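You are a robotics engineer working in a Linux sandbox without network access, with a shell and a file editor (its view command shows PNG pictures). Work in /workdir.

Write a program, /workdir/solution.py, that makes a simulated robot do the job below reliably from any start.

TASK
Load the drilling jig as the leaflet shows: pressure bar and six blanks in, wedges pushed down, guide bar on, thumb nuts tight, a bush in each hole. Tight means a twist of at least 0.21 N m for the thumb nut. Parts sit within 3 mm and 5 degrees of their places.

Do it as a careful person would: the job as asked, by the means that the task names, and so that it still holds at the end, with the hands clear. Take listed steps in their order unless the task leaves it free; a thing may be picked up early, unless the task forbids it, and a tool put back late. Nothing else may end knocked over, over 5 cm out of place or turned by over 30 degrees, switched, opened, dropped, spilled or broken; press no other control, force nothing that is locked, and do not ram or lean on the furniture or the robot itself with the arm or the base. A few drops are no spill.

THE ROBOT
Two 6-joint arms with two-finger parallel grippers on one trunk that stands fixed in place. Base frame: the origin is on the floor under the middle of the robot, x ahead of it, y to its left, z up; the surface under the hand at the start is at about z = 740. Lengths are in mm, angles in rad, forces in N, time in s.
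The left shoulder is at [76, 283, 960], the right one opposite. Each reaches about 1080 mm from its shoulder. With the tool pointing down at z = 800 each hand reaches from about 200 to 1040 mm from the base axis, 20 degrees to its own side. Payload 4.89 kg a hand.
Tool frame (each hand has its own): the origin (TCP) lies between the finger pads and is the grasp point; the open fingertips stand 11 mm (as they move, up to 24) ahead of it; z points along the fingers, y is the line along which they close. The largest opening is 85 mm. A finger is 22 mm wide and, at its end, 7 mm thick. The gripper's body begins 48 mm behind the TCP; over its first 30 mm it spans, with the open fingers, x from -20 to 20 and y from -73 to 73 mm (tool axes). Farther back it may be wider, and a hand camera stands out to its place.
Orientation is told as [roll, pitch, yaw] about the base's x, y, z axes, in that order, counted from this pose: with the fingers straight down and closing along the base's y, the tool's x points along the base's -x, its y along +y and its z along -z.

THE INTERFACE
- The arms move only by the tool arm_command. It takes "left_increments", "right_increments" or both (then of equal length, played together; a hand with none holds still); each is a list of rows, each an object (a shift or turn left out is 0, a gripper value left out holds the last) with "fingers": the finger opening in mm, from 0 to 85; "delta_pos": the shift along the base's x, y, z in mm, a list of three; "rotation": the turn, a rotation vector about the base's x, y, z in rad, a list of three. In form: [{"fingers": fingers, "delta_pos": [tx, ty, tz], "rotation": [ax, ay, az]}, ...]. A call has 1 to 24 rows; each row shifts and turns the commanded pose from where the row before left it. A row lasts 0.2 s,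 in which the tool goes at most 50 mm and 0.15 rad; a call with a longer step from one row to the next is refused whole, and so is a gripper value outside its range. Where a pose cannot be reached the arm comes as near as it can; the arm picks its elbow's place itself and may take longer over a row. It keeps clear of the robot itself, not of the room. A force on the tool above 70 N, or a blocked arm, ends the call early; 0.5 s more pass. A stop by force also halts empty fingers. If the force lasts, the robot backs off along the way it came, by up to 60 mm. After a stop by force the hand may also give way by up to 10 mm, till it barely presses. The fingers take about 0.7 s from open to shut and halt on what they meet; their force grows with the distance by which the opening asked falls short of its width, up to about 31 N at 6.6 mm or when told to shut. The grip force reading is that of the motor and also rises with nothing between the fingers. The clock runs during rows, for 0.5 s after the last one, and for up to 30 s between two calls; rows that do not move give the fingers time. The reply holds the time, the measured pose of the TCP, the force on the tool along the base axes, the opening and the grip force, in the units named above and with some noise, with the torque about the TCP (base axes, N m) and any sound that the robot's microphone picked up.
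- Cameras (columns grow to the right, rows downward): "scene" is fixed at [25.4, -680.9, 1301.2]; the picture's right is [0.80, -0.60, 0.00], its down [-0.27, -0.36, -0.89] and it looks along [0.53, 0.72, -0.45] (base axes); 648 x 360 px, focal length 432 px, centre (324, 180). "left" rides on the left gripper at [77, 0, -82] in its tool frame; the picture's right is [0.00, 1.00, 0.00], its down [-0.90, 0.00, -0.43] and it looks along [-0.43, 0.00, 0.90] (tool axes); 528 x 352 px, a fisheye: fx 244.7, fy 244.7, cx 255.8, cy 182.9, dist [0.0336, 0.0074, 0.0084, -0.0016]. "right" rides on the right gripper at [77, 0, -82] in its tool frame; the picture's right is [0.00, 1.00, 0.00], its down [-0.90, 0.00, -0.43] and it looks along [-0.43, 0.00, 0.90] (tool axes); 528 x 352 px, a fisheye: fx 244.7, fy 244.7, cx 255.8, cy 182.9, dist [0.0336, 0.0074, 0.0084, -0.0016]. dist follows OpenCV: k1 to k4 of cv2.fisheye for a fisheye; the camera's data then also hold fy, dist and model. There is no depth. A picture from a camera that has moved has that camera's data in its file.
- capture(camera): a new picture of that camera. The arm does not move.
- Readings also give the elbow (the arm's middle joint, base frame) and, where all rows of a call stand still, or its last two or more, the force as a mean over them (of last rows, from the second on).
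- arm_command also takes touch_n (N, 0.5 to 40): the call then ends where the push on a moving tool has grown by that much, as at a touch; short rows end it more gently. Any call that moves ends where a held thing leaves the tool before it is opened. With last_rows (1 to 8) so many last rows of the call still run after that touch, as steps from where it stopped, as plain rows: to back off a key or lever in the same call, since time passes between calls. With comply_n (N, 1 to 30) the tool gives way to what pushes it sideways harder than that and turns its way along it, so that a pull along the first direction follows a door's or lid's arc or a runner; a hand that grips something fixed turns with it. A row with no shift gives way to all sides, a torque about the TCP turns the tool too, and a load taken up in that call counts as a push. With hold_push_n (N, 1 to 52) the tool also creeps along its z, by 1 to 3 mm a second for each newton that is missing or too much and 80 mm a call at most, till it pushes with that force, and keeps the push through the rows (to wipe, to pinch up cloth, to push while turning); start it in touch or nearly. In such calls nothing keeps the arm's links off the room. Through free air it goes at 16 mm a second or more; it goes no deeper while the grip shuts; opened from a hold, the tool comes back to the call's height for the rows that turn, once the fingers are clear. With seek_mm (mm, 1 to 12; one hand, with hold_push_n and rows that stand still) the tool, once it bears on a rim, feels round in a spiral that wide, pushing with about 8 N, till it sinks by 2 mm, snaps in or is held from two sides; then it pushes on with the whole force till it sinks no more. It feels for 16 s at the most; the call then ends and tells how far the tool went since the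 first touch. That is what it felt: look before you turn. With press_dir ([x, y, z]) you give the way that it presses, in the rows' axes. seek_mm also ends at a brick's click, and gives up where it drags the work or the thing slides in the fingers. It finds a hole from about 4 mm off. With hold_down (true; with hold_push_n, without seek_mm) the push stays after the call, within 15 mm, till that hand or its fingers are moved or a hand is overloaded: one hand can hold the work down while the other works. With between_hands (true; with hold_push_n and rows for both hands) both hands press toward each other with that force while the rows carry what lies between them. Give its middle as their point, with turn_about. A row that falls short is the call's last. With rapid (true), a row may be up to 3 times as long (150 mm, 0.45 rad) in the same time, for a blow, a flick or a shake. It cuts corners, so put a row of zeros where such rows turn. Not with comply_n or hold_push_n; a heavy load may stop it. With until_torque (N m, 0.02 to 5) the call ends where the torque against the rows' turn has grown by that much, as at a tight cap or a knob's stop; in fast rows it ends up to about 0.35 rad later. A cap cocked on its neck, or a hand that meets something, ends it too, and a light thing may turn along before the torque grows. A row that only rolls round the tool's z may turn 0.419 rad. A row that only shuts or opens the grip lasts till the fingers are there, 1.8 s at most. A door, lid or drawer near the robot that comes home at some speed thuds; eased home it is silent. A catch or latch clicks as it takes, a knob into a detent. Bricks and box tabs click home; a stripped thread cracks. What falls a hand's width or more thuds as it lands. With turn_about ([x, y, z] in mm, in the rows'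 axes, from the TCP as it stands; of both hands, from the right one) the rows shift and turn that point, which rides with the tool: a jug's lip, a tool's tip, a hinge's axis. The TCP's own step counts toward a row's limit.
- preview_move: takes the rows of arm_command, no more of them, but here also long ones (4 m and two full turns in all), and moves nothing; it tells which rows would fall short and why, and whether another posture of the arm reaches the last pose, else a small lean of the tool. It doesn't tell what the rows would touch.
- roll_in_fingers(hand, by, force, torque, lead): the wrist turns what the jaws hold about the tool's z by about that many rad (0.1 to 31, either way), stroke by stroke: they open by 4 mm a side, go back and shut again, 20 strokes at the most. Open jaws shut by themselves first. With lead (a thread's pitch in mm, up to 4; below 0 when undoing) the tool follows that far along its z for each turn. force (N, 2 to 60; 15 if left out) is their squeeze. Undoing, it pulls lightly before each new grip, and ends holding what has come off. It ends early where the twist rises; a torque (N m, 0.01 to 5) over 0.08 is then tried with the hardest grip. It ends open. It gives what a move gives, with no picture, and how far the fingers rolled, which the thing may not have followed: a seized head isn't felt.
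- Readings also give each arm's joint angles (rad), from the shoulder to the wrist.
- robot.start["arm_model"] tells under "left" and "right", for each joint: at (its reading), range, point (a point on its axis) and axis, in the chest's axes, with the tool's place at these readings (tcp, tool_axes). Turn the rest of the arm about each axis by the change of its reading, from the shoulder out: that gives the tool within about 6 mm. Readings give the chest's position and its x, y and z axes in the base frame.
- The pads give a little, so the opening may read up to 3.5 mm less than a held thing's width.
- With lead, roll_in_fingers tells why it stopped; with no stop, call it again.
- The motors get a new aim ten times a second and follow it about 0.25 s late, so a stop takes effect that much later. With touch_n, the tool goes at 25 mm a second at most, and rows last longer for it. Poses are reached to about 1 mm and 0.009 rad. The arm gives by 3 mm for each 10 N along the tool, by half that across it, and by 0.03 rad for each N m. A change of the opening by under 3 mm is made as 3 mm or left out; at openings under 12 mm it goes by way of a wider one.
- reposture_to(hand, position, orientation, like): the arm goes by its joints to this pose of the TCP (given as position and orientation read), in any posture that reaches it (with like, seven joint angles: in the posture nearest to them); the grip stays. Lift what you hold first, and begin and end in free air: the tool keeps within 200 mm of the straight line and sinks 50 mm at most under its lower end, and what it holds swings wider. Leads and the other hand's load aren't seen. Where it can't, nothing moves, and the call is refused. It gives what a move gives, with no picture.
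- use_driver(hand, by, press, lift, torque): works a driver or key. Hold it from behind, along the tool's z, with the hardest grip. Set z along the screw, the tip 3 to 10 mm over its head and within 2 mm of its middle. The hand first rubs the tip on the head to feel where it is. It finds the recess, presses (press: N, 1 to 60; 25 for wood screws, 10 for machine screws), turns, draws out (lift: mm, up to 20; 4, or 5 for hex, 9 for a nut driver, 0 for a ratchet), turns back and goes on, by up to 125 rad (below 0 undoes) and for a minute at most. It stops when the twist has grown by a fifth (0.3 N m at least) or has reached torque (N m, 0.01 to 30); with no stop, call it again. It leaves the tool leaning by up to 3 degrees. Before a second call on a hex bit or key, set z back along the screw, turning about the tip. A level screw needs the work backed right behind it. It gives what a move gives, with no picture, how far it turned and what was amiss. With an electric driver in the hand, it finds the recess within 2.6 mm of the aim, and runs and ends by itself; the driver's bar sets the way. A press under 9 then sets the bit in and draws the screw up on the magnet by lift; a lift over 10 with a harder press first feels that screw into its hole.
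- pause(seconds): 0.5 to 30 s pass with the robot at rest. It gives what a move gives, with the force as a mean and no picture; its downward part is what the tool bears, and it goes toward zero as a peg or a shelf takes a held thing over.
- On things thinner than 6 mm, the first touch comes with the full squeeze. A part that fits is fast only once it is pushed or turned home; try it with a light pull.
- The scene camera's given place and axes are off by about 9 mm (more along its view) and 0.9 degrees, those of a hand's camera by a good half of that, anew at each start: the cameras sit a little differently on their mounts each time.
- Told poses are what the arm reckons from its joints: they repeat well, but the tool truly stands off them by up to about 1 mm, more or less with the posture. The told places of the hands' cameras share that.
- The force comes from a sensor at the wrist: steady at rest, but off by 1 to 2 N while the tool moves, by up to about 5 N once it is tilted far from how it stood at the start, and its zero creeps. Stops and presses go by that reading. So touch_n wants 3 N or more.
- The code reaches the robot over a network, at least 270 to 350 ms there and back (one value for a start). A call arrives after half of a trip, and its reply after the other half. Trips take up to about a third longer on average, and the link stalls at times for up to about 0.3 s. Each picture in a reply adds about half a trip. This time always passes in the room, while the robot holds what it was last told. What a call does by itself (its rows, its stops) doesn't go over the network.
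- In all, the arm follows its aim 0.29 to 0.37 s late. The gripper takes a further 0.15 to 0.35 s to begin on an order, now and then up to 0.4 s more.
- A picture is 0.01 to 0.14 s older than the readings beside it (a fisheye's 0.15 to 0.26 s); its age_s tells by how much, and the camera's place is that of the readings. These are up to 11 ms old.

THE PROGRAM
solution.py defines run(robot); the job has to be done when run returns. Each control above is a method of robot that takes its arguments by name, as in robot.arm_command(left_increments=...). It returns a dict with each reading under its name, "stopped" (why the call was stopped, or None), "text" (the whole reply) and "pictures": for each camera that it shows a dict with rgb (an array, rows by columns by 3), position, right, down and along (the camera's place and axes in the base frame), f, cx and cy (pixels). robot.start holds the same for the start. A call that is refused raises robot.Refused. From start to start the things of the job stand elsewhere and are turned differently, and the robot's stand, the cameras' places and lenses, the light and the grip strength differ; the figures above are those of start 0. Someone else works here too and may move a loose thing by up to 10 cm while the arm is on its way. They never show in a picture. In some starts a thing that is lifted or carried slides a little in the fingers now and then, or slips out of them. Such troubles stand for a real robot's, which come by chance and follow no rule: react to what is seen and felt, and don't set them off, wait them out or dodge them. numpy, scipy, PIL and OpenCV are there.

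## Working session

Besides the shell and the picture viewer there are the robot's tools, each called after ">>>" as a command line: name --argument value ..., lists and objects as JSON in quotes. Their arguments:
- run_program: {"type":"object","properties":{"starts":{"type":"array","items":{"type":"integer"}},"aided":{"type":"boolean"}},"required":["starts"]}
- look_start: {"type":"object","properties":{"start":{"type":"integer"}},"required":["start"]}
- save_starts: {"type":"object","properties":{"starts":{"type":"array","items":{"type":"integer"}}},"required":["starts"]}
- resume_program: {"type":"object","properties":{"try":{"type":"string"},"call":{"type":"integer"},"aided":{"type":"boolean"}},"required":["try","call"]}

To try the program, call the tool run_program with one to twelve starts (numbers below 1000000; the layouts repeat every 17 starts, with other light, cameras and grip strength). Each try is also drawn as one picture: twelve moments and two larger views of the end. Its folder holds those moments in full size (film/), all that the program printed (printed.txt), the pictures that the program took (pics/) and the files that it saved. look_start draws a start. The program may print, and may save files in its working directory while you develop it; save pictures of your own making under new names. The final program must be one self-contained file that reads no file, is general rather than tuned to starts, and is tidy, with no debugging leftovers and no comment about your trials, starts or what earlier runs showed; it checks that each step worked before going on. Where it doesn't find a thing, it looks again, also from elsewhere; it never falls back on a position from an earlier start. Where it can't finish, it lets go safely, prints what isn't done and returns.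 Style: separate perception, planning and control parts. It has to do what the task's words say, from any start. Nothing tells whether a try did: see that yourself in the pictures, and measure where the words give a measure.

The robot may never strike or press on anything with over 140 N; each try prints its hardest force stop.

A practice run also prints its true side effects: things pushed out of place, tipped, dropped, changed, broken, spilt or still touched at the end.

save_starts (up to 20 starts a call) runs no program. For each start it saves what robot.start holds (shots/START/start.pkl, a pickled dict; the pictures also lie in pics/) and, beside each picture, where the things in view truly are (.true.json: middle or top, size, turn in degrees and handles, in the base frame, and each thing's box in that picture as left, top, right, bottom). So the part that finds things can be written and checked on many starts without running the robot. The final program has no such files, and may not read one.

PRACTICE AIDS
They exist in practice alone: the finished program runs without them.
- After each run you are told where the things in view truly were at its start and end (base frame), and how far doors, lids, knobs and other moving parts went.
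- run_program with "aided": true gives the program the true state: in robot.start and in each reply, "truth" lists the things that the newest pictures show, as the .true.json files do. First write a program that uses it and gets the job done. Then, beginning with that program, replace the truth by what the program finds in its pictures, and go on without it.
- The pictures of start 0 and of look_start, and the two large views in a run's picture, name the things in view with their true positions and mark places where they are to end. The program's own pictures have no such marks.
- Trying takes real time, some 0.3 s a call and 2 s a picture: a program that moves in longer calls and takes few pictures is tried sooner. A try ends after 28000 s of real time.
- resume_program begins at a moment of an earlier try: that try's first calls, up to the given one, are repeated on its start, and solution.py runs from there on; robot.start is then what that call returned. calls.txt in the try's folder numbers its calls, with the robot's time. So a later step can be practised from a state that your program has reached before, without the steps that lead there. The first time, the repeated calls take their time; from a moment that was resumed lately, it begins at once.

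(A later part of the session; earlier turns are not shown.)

>>> run_program --starts '[100,101,102,103,104,105,106,107]' --aided true

```text
start 100: the program ran to its end; ended at 832 s after 340 calls; force stops 0; side effects: none; picture: runs/061_start100/film.png
truly, at the start (base frame, mm): pressure bar middle [557.0, 49.0, 765.0], turned -77.0 degrees; guide bar middle [442.0, -24.0, 748.0], turned -91.0 degrees; slat blank middle [644.0, 337.0, 806.0], turned -108.0 degrees; slat blank middle [690.0, 322.0, 806.0], turned -108.0 degrees; slat blank middle [735.0, 307.0, 806.0], turned -108.0 degrees; slat blank middle [781.0, 292.0, 806.0], turned -108.0 degrees; slat blank middle [718.0, 253.0, 806.0], turned -108.0 degrees; slat blank middle [763.0, 239.0, 806.0], turned -108.0 degrees; clamping wedge middle [627.0, 283.0, 786.0], turned -108.0 degrees; clamping wedge middle [672.0, 268.0, 786.0], turned -108.0 degrees; drill bush middle [781.0, 31.0, 753.0], turned 169.0 degrees; drill bush middle [739.0, -209.0, 753.0], turned -14.0 degrees; drill bush middle [456.0, -348.0, 753.0], turned 82.0 degrees; drill bush middle [574.0, -271.0, 753.0], turned -2.0 degrees; drill bush middle [811.0, -89.0, 753.0], turned 160.0 degrees; drill bush middle [538.0, -242.0, 753.0], turned -172.0 degrees
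truly, at the end (base frame, mm): pressure bar middle [667.0, 19.0, 785.0], turned -90.0 degrees; guide bar middle [817.0, 8.0, 755.0], turned -100.0 degrees; slat blank middle [688.0, 37.0, 820.0], turned -90.0 degrees; slat blank middle [688.0, 105.0, 820.0], turned -90.0 degrees; slat blank middle [688.0, 3.0, 820.0], turned -90.0 degrees; slat blank middle [688.0, -31.0, 820.0], turned -90.0 degrees; slat blank middle [688.0, -65.0, 820.0], turned -90.0 degrees; slat blank middle [688.0, 71.0, 820.0], turned -90.0 degrees; clamping wedge middle [653.0, -31.0, 806.0], turned -90.0 degrees; clamping wedge middle [653.0, 71.0, 806.0], turned -90.0 degrees; drill bush middle [456.0, -348.0, 753.0], turned 82.0 degrees; drill bush middle [574.0, -271.0, 753.0], turned -2.0 degrees; drill bush middle [825.0, -104.0, 748.0], turned -132.0 degrees; drill bush middle [538.0, -242.0, 753.0], turned -172.0 degrees; thumb nut middle [839.0, -288.0, 750.0], turned -75.0 degrees; thumb nut middle [789.0, -424.0, 750.0], turned 155.0 degrees
340 end; cpu 92 seated 9

start 101: the program ran to its end; ended at 601 s after 242 calls; force stops 0; side effects: none; picture: runs/061_start101/film.png
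truly, at the start (base frame, mm): pressure bar middle [405.0, 61.0, 765.0], turned 8.0 degrees; guide bar middle [619.0, -150.0, 748.0], turned 2.0 degrees; slat blank middle [503.0, 335.0, 806.0], turned -81.0 degrees; slat blank middle [550.0, 342.0, 806.0], turned -81.0 degrees; slat blank middle [597.0, 350.0, 806.0], turned -81.0 degrees; slat blank middle [645.0, 357.0, 806.0], turned -81.0 degrees; slat blank middle [606.0, 294.0, 806.0], turned -81.0 degrees; slat blank middle [654.0, 302.0, 806.0], turned -81.0 degrees; clamping wedge middle [511.0, 279.0, 786.0], turned -81.0 degrees; clamping wedge middle [559.0, 287.0, 786.0], turned -81.0 degrees; drill bush middle [600.0, -323.0, 753.0], turned 177.0 degrees; drill bush middle [542.0, -240.0, 753.0], turned -57.0 degrees; drill bush middle [763.0, 71.0, 753.0], turned -116.0 degrees; drill bush middle [406.0, -44.0, 753.0], turned 160.0 degrees; drill bush middle [578.0, -360.0, 753.0], turned 112.0 degrees; drill bush middle [758.0, -304.0, 753.0], turned -21.0 degrees
truly, at the end (base frame, mm): 
242 end; cpu 83 seated 9

start 102: the program ran to its end; ended at 639 s after 260 calls; force stops 0; side effects: none; picture: runs/061_start102/film.png
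truly, at the start (base frame, mm): pressure bar middle [468.0, 87.0, 765.0], turned 129.0 degrees; guide bar middle [622.0, -195.0, 748.0], turned -4.0 degrees; slat blank middle [474.0, 284.0, 806.0], turned -88.0 degrees; slat blank middle [522.0, 286.0, 806.0], turned -88.0 degrees; slat blank middle [570.0, 288.0, 806.0], turned -88.0 degrees; slat blank middle [618.0, 290.0, 806.0], turned -88.0 degrees; slat blank middle [572.0, 232.0, 806.0], turned -88.0 degrees; slat blank middle [620.0, 234.0, 806.0], turned -88.0 degrees; clamping wedge middle [476.0, 228.0, 786.0], turned -88.0 degrees; clamping wedge middle [524.0, 230.0, 786.0], turned -88.0 degrees; drill bush middle [439.0, -156.0, 753.0], turned 138.0 degrees; drill bush middle [489.0, -317.0, 753.0], turned -161.0 degrees; drill bush middle [448.0, -48.0, 753.0], turned -61.0 degrees; drill bush middle [471.0, -99.0, 753.0], turned -25.0 degrees; drill bush middle [722.0, 66.0, 753.0], turned -86.0 degrees; drill bush middle [762.0, -309.0, 753.0], turned -112.0 degrees
truly, at the end (base frame, mm): pressure bar middle [617.0, 19.0, 785.0], turned 90.0 degrees; guide bar middle [782.0, 41.0, 748.0], turned 90.0 degrees; slat blank middle [638.0, -65.0, 820.0], turned -90.0 degrees; slat blank middle [638.0, -31.0, 820.0], turned -90.0 degrees; slat blank middle [638.0, 37.0, 820.0], turned -90.0 degrees; slat blank middle [638.0, 105.0, 820.0], turned -90.0 degrees; slat blank middle [638.0, 71.0, 820.0], turned -90.0 degrees; slat blank middle [638.0, 3.0, 820.0], turned -90.0 degrees; clamping wedge middle [603.0, -31.0, 806.0], turned -90.0 degrees; clamping wedge middle [603.0, 71.0, 806.0], turned -90.0 degrees; drill bush middle [439.0, -156.0, 753.0], turned 138.0 degrees; drill bush middle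 [489.0, -317.0, 753.0], turned -161.0 degrees; drill bush middle [448.0, -48.0, 753.0], turned -61.0 degrees; drill bush middle [471.0, -99.0, 753.0], turned -25.0 degrees; drill bush middle [762.0, -309.0, 753.0], turned -112.0 degrees; thumb nut middle [857.0, -241.0, 750.0], turned -161.0 degrees
260 end; cpu 85 seated 9

start 103: the program ran to its end; ended at 644 s after 261 calls; force stops 0; side effects: none; picture: runs/061_start103/film.png
truly, at the start (base frame, mm): pressure bar middle [596.0, -21.0, 765.0], turned -91.0 degrees; guide bar middle [509.0, -52.0, 748.0], turned 99.0 degrees; slat blank middle [507.0, 229.0, 806.0], turned -70.0 degrees; slat blank middle [552.0, 246.0, 806.0], turned -70.0 degrees; slat blank middle [597.0, 262.0, 806.0], turned -70.0 degrees; slat blank middle [642.0, 279.0, 806.0], turned -70.0 degrees; slat blank middle [616.0, 210.0, 806.0], turned -70.0 degrees; slat blank middle [661.0, 227.0, 806.0], turned -70.0 degrees; clamping wedge middle [526.0, 176.0, 786.0], turned -70.0 degrees; clamping wedge middle [571.0, 193.0, 786.0], turned -70.0 degrees; drill bush middle [604.0, -229.0, 753.0], turned -17.0 degrees; drill bush middle [823.0, -454.0, 753.0], turned -144.0 degrees; drill bush middle [803.0, -253.0, 748.0], turned -116.0 degrees; drill bush middle [494.0, -315.0, 753.0], turned 61.0 degrees; drill bush middle [839.0, 41.0, 753.0], turned -21.0 degrees; drill bush middle [546.0, -333.0, 753.0], turned -94.0 degrees
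truly, at the end (base frame, mm): pressure bar middle [717.0, -31.0, 785.0], turned -90.0 degrees; guide bar middle [540.0, -40.0, 748.0], turned 84.0 degrees; slat blank middle [738.0, -13.0, 820.0], turned -90.0 degrees; slat blank middle [738.0, -115.0, 820.0], turned -90.0 degrees; slat blank middle [738.0, -47.0, 820.0], turned -90.0 degrees; slat blank middle [738.0, 55.0, 820.0], turned -90.0 degrees; slat blank middle [738.0, 21.0, 820.0], turned -90.0 degrees; slat blank middle [738.0, -81.0, 820.0], turned -90.0 degrees; clamping wedge middle [703.0, 21.0, 805.0], turned -90.0 degrees; clamping wedge middle [703.0, -81.0, 806.0], turned -90.0 degrees; drill bush middle [604.0, -229.0, 753.0], turned -17.0 degrees; drill bush middle [823.0, -454.0, 753.0], turned -144.0 degrees; drill bush middle [529.0, -480.0, 753.0], turned -98.0 degrees; drill bush middle [494.0, -315.0, 753.0], turned 61.0 degrees; drill bush middle [546.0, -333.0, 753.0], turned -94.0 degrees; thumb nut middle [549.0, -246.0, 750.0], turned 35.0 degrees
261 end; cpu 83 seated 9

start 104: the program ran to its end; ended at 604 s after 246 calls; force stops 0; side effects: none; picture: runs/061_start104/film.png
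truly, at the start (base frame, mm): pressure bar middle [542.0, -80.0, 765.0], turned 41.0 degrees; guide bar middle [628.0, -287.0, 748.0], turned 178.0 degrees; slat blank middle [536.0, 120.0, 806.0], turned -61.0 degrees; slat blank middle [578.0, 143.0, 806.0], turned -61.0 degrees; slat blank middle [620.0, 167.0, 806.0], turned -61.0 degrees; slat blank middle [661.0, 190.0, 806.0], turned -61.0 degrees; slat blank middle [647.0, 118.0, 806.0], turned -61.0 degrees; slat blank middle [689.0, 141.0, 806.0], turned -61.0 degrees; clamping wedge middle [563.0, 71.0, 786.0], turned -61.0 degrees; clamping wedge middle [605.0, 94.0, 786.0], turned -61.0 degrees; drill bush middle [518.0, -218.0, 753.0], turned 158.0 degrees; drill bush middle [420.0, -360.0, 753.0], turned 153.0 degrees; drill bush middle [806.0, -524.0, 753.0], turned 44.0 degrees; drill bush middle [846.0, -205.0, 753.0], turned 27.0 degrees; drill bush middle [564.0, -392.0, 753.0], turned 63.0 degrees; drill bush middle [550.0, -463.0, 753.0], turned 161.0 degrees
truly, at the end (base frame, mm): pressure bar middle [717.0, -80.0, 785.0], turned 90.0 degrees; guide bar middle [846.0, -91.0, 748.0], turned -96.0 degrees; slat blank middle [738.0, -165.0, 820.0], turned -90.0 degrees; slat blank middle [738.0, -132.0, 820.0], turned -90.0 degrees; slat blank middle [738.0, -29.0, 820.0], turned -90.0 degrees; slat blank middle [738.0, 5.0, 820.0], turned -90.0 degrees; slat blank middle [738.0, -97.0, 820.0], turned -90.0 degrees; slat blank middle [738.0, -63.0, 820.0], turned -90.0 degrees; clamping wedge middle [703.0, -131.0, 806.0], turned -90.0 degrees; clamping wedge middle [703.0, -29.0, 806.0], turned -90.0 degrees; drill bush middle [518.0, -218.0, 753.0], turned 158.0 degrees; drill bush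 middle [420.0, -360.0, 753.0], turned 153.0 degrees; drill bush middle [806.0, -524.0, 753.0], turned 44.0 degrees; drill bush middle [873.0, -236.0, 748.0], turned 110.0 degrees; drill bush middle [564.0, -392.0, 753.0], turned 63.0 degrees; drill bush middle [550.0, -463.0, 753.0], turned 161.0 degrees
246 end; cpu 86 seated 9

start 105: the program ran to its end; ended at 1056 s after 467 calls; force stops 0; side effects: dj bush6 on the floor; dj bush2 is still touched; picture: runs/061_start105/film.png
truly, at the start (base frame, mm): pressure bar middle [473.0, -11.0, 765.0], turned -89.0 degrees; guide bar middle [623.0, -198.0, 748.0], turned -1.0 degrees; slat blank middle [440.0, 230.0, 806.0], turned -68.0 degrees; slat blank middle [485.0, 249.0, 806.0], turned -68.0 degrees; slat blank middle [529.0, 267.0, 806.0], turned -68.0 degrees; slat blank middle [573.0, 285.0, 806.0], turned -68.0 degrees; slat blank middle [550.0, 215.0, 806.0], turned -68.0 degrees; slat blank middle [595.0, 233.0, 806.0], turned -68.0 degrees; clamping wedge middle [461.0, 179.0, 786.0], turned -68.0 degrees; clamping wedge middle [506.0, 197.0, 786.0], turned -68.0 degrees; drill bush middle [550.0, -333.0, 753.0], turned 105.0 degrees; drill bush middle [446.0, -310.0, 753.0], turned -7.0 degrees; drill bush middle [385.0, -202.0, 753.0], turned -1.0 degrees; drill bush middle [894.0, -354.0, 753.0], turned 4.0 degrees; drill bush middle [769.0, -147.0, 753.0], turned -76.0 degrees; drill bush middle [428.0, -86.0, 753.0], turned -123.0 degrees
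truly, at the end (base frame, mm): pressure bar middle [617.0, 19.0, 785.0], turned -90.0 degrees; guide bar middle [638.0, 20.0, 888.0], turned 90.0 degrees; slat blank middle [638.0, -31.0, 820.0], turned -90.0 degrees; slat blank middle [638.0, -65.0, 820.0], turned -90.0 degrees; slat blank middle [638.0, 71.0, 820.0], turned -90.0 degrees; slat blank middle [638.0, 105.0, 820.0], turned -90.0 degrees; slat blank middle [638.0, 37.0, 820.0], turned -90.0 degrees; slat blank middle [638.0, 3.0, 820.0], turned -90.0 degrees; clamping wedge middle [603.0, -31.0, 806.0], turned -90.0 degrees; clamping wedge middle [603.0, 70.0, 806.0], turned -90.0 degrees; drill bush middle [462.0, -497.0, 749.0], turned -83.0 degrees; drill bush middle [11.0, -102.0, 148.0], turned -62.0 degrees; drill bush middle [721.0, -75.0, 748.0], turned -176.0 degrees; drill bush middle [580.0, 187.0, 753.0], turned -13.0 degrees; drill bush middle [731.0, 132.0, 749.0], turned -148.0 degrees; drill bush middle [174.0, -563.0, 8.0], turned -101.0 degrees
467 end; cpu 95 seated 10

start 106: the program ran to its end; ended at 1220 s after 502 calls; force stops 0; side effects: none; picture: runs/061_start106/film.png
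truly, at the start (base frame, mm): pressure bar middle [437.0, -106.0, 765.0], turned 178.0 degrees; guide bar middle [628.0, -240.0, 748.0], turned 0.0 degrees; slat blank middle [430.0, 261.0, 806.0], turned -85.0 degrees; slat blank middle [478.0, 264.0, 806.0], turned -85.0 degrees; slat blank middle [526.0, 268.0, 806.0], turned -85.0 degrees; slat blank middle [574.0, 272.0, 806.0], turned -85.0 degrees; slat blank middle [530.0, 213.0, 806.0], turned -85.0 degrees; slat blank middle [578.0, 216.0, 806.0], turned -85.0 degrees; clamping wedge middle [435.0, 205.0, 786.0], turned -85.0 degrees; clamping wedge middle [482.0, 209.0, 786.0], turned -85.0 degrees; drill bush middle [888.0, -325.0, 753.0], turned -24.0 degrees; drill bush middle [776.0, -189.0, 753.0], turned 153.0 degrees; drill bush middle [733.0, -149.0, 753.0], turned 138.0 degrees; drill bush middle [570.0, -404.0, 753.0], turned 79.0 degrees; drill bush middle [716.0, -22.0, 753.0], turned 136.0 degrees; drill bush middle [343.0, -254.0, 753.0], turned -73.0 degrees
truly, at the end (base frame, mm): pressure bar middle [617.0, -31.0, 785.0], turned -90.0 degrees; guide bar middle [638.0, -31.0, 888.0], turned 90.0 degrees; slat blank middle [638.0, -81.0, 820.0], turned -90.0 degrees; slat blank middle [638.0, -115.0, 820.0], turned -90.0 degrees; slat blank middle [638.0, -13.0, 820.0], turned -90.0 degrees; slat blank middle [638.0, 55.0, 820.0], turned -90.0 degrees; slat blank middle [638.0, 21.0, 820.0], turned -90.0 degrees; slat blank middle [638.0, -47.0, 820.0], turned -90.0 degrees; clamping wedge middle [603.0, 21.0, 806.0], turned -90.0 degrees; clamping wedge middle [603.0, -82.0, 806.0], turned -90.0 degrees; drill bush middle [630.0, 70.0, 909.0], turned -15.0 degrees; drill bush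 middle [771.0, -14.0, 748.0], turned 160.0 degrees; drill bush middle [636.0, -28.0, 909.0], turned 113.0 degrees; drill bush middle [650.0, -64.0, 909.0], turned 73.0 degrees; drill bush middle [634.0, -124.0, 909.0], turned 135.0 degrees; drill bush middle [637.0, -82.0, 894.0], turned -56.0 degrees
502 end; cpu 98 seated 10

start 107: the program ran to its end; ended at 1223 s after 514 calls; force stops 0; side effects: none; picture: runs/061_start107/film.png
truly, at the start (base frame, mm): pressure bar middle [409.0, -104.0, 765.0], turned 174.0 degrees; guide bar middle [672.0, -249.0, 748.0], turned 2.0 degrees; slat blank middle [625.0, 289.0, 806.0], turned -117.0 degrees; slat blank middle [668.0, 267.0, 806.0], turned -117.0 degrees; slat blank middle [710.0, 245.0, 806.0], turned -117.0 degrees; slat blank middle [753.0, 223.0, 806.0], turned -117.0 degrees; slat blank middle [685.0, 195.0, 806.0], turned -117.0 degrees; slat blank middle [727.0, 173.0, 806.0], turned -117.0 degrees; clamping wedge middle [599.0, 239.0, 786.0], turned -117.0 degrees; clamping wedge middle [642.0, 217.0, 786.0], turned -117.0 degrees; drill bush middle [807.0, -91.0, 753.0], turned 173.0 degrees; drill bush middle [671.0, -413.0, 753.0], turned -92.0 degrees; drill bush middle [459.0, -234.0, 753.0], turned 174.0 degrees; drill bush middle [567.0, -125.0, 753.0], turned 55.0 degrees; drill bush middle [758.0, -182.0, 753.0], turned 86.0 degrees; drill bush middle [786.0, 65.0, 753.0], turned -56.0 degrees
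truly, at the end (base frame, mm): pressure bar middle [667.0, -31.0, 785.0], turned -90.0 degrees; guide bar middle [688.0, -30.0, 888.0], turned 90.0 degrees; slat blank middle [688.0, 21.0, 820.0], turned -90.0 degrees; slat blank middle [688.0, 55.0, 820.0], turned -90.0 degrees; slat blank middle [688.0, -13.0, 820.0], turned -90.0 degrees; slat blank middle [688.0, -115.0, 820.0], turned -90.0 degrees; slat blank middle [688.0, -47.0, 820.0], turned -90.0 degrees; slat blank middle [688.0, -81.0, 820.0], turned -90.0 degrees; clamping wedge middle [653.0, -81.0, 806.0], turned -90.0 degrees; clamping wedge middle [653.0, 21.0, 806.0], turned -90.0 degrees; drill bush middle [829.0, -67.0, 748.0], turned -118.0 degrees; drill bush middle [809.0, 17.0, 748.0], turned -69.0 degrees; drill bush middle [676.0, -93.0, 909.0], turned 180.0 degrees; drill bush middle [513.0, -113.0, 753.0], turned 100.0 degrees; drill bush middle [628.0, -42.0, 769.0], turned -157.0 degrees; drill bush middle [687.0, 83.0, 803.0], turned 157.0 degrees
464 trouble: the fingers met something over the bush
469 trouble: the fingers met something over the bush
514 end; cpu 112 seated 10
```

```bash
cd /workdir && grep -h -E "DROP" runs/061_*/log.txt | cut -c1-200 | head -70; timeout 560 python3 dev/stray.py '061_start10[0-4]'
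```

```text
[319 788s] DROP guide bar 0 27 185 -0.17
[338 826s] DROPPED [([817.0, 8.0, 755.0], 90)]
[221 556s] DROP guide bar -61 -5 185 -0.28
[240 594s] DROPPED []
[237 590s] DROP guide bar 40 24 160 0.46
[258 632s] DROPPED [([782.0, 41.0, 748.0], 180)]
[240 600s] DROP guide bar 17 -22 185 0.06
[259 638s] DROPPED [([540.0, -40.0, 748.0], 0)]
[223 557s] DROP guide bar -46 18 160 -0.27
[244 598s] DROPPED [([846.0, -91.0, 748.0], 0)]
[241 580s] DROP thumb nut 74 44 170 0.12
[262 622s] DROPPED []
[270 642s] DROP thumb nut 49 16 175 -0.23
[291 684s] DROPPED []
[299 703s] DROP bush -29 -33 175 -0.5
[320 746s] DROPPED [([405.0, -63.0, 749.0], 90), ([446.0, -310.0, 753.0], 0), ([385.0, -202.0, 753.0], 0), ([894.0, -354.0, 753.0], 0), ([769.0, -147.0, 753.0], 0), ([429.0, -86.0, 753.0], 0)]
[328 765s] DROP bush 68 28 175 -0.46
[349 806s] DROPPED [([405.0, -63.0, 749.0], 90), ([446.0, -310.0, 753.0], 0), ([385.0, -202.0, 753.0], 0), ([894.0, -354.0, 753.0], 0), ([731.0, 132.0, 749.0], 90), ([429.0, -86.0, 753.0], 0)]
[357 826s] DROP bush -36 -16 175 -0.02
[378 867s] DROPPED [([462.0, -497.0, 749.0], 90), ([11.0, -102.0, 148.0], 78), ([385.0, -202.0, 753.0], 0), ([894.0, -354.0, 753.0], 0), ([731.0, 132.0, 749.0], 90), ([429.0, -86.0, 753.0], 0)]
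[386 886s] DROP bush 69 -33 175 0.06
[407 927s] DROPPED [([462.0, -497.0, 749.0], 90), ([11.0, -102.0, 148.0], 78), ([385.0, -202.0, 753.0], 0), ([894.0, -354.0, 753.0], 0), ([731.0, 132.0, 749.0], 90), ([174.0, -563.0, 8.0], 77)]
[415 948s] DROP bush -70 -42 150 0.28
[436 989s] DROPPED [([462.0, -497.0, 749.0], 90), ([11.0, -102.0, 148.0], 78), ([385.0, -202.0, 753.0], 0), ([580.0, 187.0, 753.0], 180), ([731.0, 132.0, 749.0], 90), ([174.0, -563.0, 8.0], 77)]
[444 1008s] DROP bush 82 23 175 -0.48
[465 1050s] DROPPED [([462.0, -497.0, 749.0], 90), ([11.0, -102.0, 148.0], 78), ([721.0, -75.0, 748.0], 77), ([580.0, 187.0, 753.0], 180), ([731.0, 132.0, 749.0], 90), ([174.0, -563.0, 8.0], 77)]
[253 654s] DROP thumb nut -56 -9 175 -0.44
[274 698s] DROPPED []
[282 720s] DROP thumb nut -22 -45 170 0.43
[303 763s] DROPPED []
[311 783s] DROP bush 93 -5 175 -0.06
[332 828s] DROPPED [([888.0, -325.0, 753.0], 0), ([776.0, -189.0, 753.0], 0), ([733.0, -149.0, 753.0], 0), ([570.0, -404.0, 753.0], 0), ([632.0, -123.0, 909.0], 0), ([343.0, -254.0, 753.0], 0)]
[350 875s] DROP bush -27 30 175 -0.06
[371 919s] DROPPED [([888.0, -325.0, 753.0], 0), ([771.0, -14.0, 748.0], 77), ([717.0, -247.0, 749.0], 90), ([570.0, -404.0, 753.0], 0), ([632.0, -123.0, 909.0], 0), ([343.0, -254.0, 753.0], 0)]
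[379 939s] DROP bush 52 2 175 -0.45
[400 983s] DROPPED [([888.0, -325.0, 753.0], 0), ([771.0, -14.0, 748.0], 77), ([717.0, -247.0, 749.0], 90), ([570.0, -404.0, 753.0], 0), ([634.0, -124.0, 909.0], 0), ([637.0, -82.0, 894.0], 0)]
[408 1006s] DROP bush 33 13 175 0.1
[429 1049s] DROPPED [([888.0, -325.0, 753.0], 0), ([771.0, -14.0, 748.0], 77), ([717.0, -247.0, 749.0], 90), ([650.0, -64.0, 909.0], 0), ([634.0, -124.0, 909.0], 0), ([637.0, -82.0, 894.0], 0)]
[450 1104s] DROP bush -2 -2 175 -0.34
[471 1148s] DROPPED [([888.0, -325.0, 753.0], 0), ([771.0, -14.0, 748.0], 77), ([636.0, -28.0, 909.0], 0), ([650.0, -64.0, 909.0], 0), ([634.0, -124.0, 909.0], 0), ([637.0, -82.0, 894.0], 0)]
[479 1170s] DROP bush -100 -7 175 0.02
[500 1214s] DROPPED [([630.0, 70.0, 909.0], 0), ([771.0, -14.0, 748.0], 77), ([636.0, -28.0, 909.0], 0), ([650.0, -64.0, 909.0], 0), ([634.0, -124.0, 909.0], 0), ([637.0, -82.0, 894.0], 0)]
[253 641s] DROP thumb nut -17 16 175 0.05
[274 683s] DROPPED []
[282 704s] DROP thumb nut 86 -31 175 -0.07
[303 747s] DROPPED []
[311 767s] DROP bush 18 -30 175 -0.49
[332 810s] DROPPED [([807.0, -91.0, 753.0], 0), ([671.0, -413.0, 753.0], 0), ([459.0, -234.0, 753.0], 0), ([507.0, -112.0, 753.0], 180), ([628.0, -42.0, 769.0], 90), ([786.0, 65.0, 753.0], 0)]
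[342 837s] DROP bush 84 -23 175 0.27
[364 886s] DROPPED [([807.0, -91.0, 753.0], 0), ([671.0, -413.0, 753.0], 0), ([459.0, -234.0, 753.0], 0), ([507.0, -112.0, 753.0], 180), ([628.0, -42.0, 769.0], 90), ([488.0, -87.0, 748.0], 77)]
[372 906s] DROP bush 55 -9 175 0.29
[393 948s] DROPPED [([679.0, -85.0, 909.0], 0), ([671.0, -413.0, 753.0], 0), ([459.0, -234.0, 753.0], 0), ([507.0, -112.0, 753.0], 180), ([628.0, -42.0, 769.0], 90), ([488.0, -87.0, 748.0], 77)]
[409 988s] DROP bush 63 -11 175 -0.25
[430 1031s] DROPPED [([829.0, -67.0, 748.0], 77), ([671.0, -413.0, 753.0], 0), ([676.0, -93.0, 909.0], 0), ([507.0, -112.0, 753.0], 180), ([628.0, -42.0, 769.0], 90), ([488.0, -87.0, 748.0], 77)]
[438 1052s] DROP bush -45 34 175 0.05
[459 1096s] DROPPED [([829.0, -67.0, 748.0], 77), ([809.0, 17.0, 748.0], 77), ([676.0, -93.0, 909.0], 0), ([507.0, -112.0, 753.0], 180), ([628.0, -42.0, 769.0], 90), ([488.0, -87.0, 748.0], 77)]
[491 1173s] DROP bush -101 27 175 -0.5
[512 1217s] DROPPED [([829.0, -67.0, 748.0], 77), ([809.0, 17.0, 748.0], 77), ([676.0, -93.0, 909.0], 0), ([513.0, -113.0, 753.0], 180), ([628.0, -42.0, 769.0], 90), ([687.0, 83.0, 803.0], 167)]
061_start100 319 guide near 3 t4 0.81 [ 4.2 -2.4  4.3] tilt 69/90 | 0.80 [ 3.4 -2.2  5.8] tilt 110/90 [0.8, 0.78, 0.77, 0.75, 0.74, 0.69, 0.69, 0.65]
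061_start100 319 guide round 5 t7 0.71 [4.6 0.7 7.6] tilt 115/90 | 0.69 [ 3.6 -2.1  8.5] tilt 116/90 [0.69, 0.64, 0.63, 0.63, 0.6, 0.58, 0.54, 0.5]
061_start101 221 guide near 3 t4 0.92 [482.  70. 749.] | 0.53 [491.  69. 771.] [0.52, 0.51, 0.51, 0.51, 0.51, 0.5, 0.44, 0.38]
061_start101 221 guide round 5 t6 0.92 [481.  70. 748.] | 0.91 [482.  69. 749.] [0.91, 0.91, 0.47, 0.45, 0.44, 0.44, 0.41, 0.4]
061_start102 237 guide near 3 t4 0.91 [0.3 1.3 0.1] tilt 1/180 | 0.62 [-11.9   2.9  24.6] tilt 110/180 [0.62, 0.62, 0.54, 0.52, 0.49, 0.45, 0.45, 0.43]
061_start102 237 guide round 6 t9 0.61 [-12.2   7.4  24. ] tilt 113/180 | 0.60 [-12.5  -7.6  24.6] tilt 113/180 [0.59, 0.58, 0.55, 0.55, 0.48, 0.43, 0.38, 0.38]
061_start103 240 guide near 3 t4 0.90 [ 1.1 -0.5  0.9] tilt 179/0 | 0.72 [2.5 1.7 0.7] tilt 117/0 [0.63, 0.6, 0.6, 0.59, 0.59, 0.58, 0.51, 0.44]
061_start103 240 guide round 5 t6 0.89 [ 0.9 -0.4  0.6] tilt 178/0 | 0.89 [ 1.  -0.4  0.8] tilt 2/0 [0.57, 0.57, 0.57, 0.56, 0.54, 0.46, 0.45, 0.44]
061_start104 223 guide near 3 t5 0.86 [-1.  -0.4  0.4] tilt 1/0 | 0.86 [-1.  -0.4  0.4] tilt 179/0 [0.86, 0.86, 0.82, 0.48, 0.47, 0.47, 0.47, 0.45]
061_start104 223 guide round 6 t9 0.86 [-1.1 -0.4  0.6] tilt 179/0 | 0.86 [-1.2 -0.4  0.6] tilt 179/0 [0.58, 0.56, 0.56, 0.51, 0.51, 0.5, 0.49, 0.48]
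```

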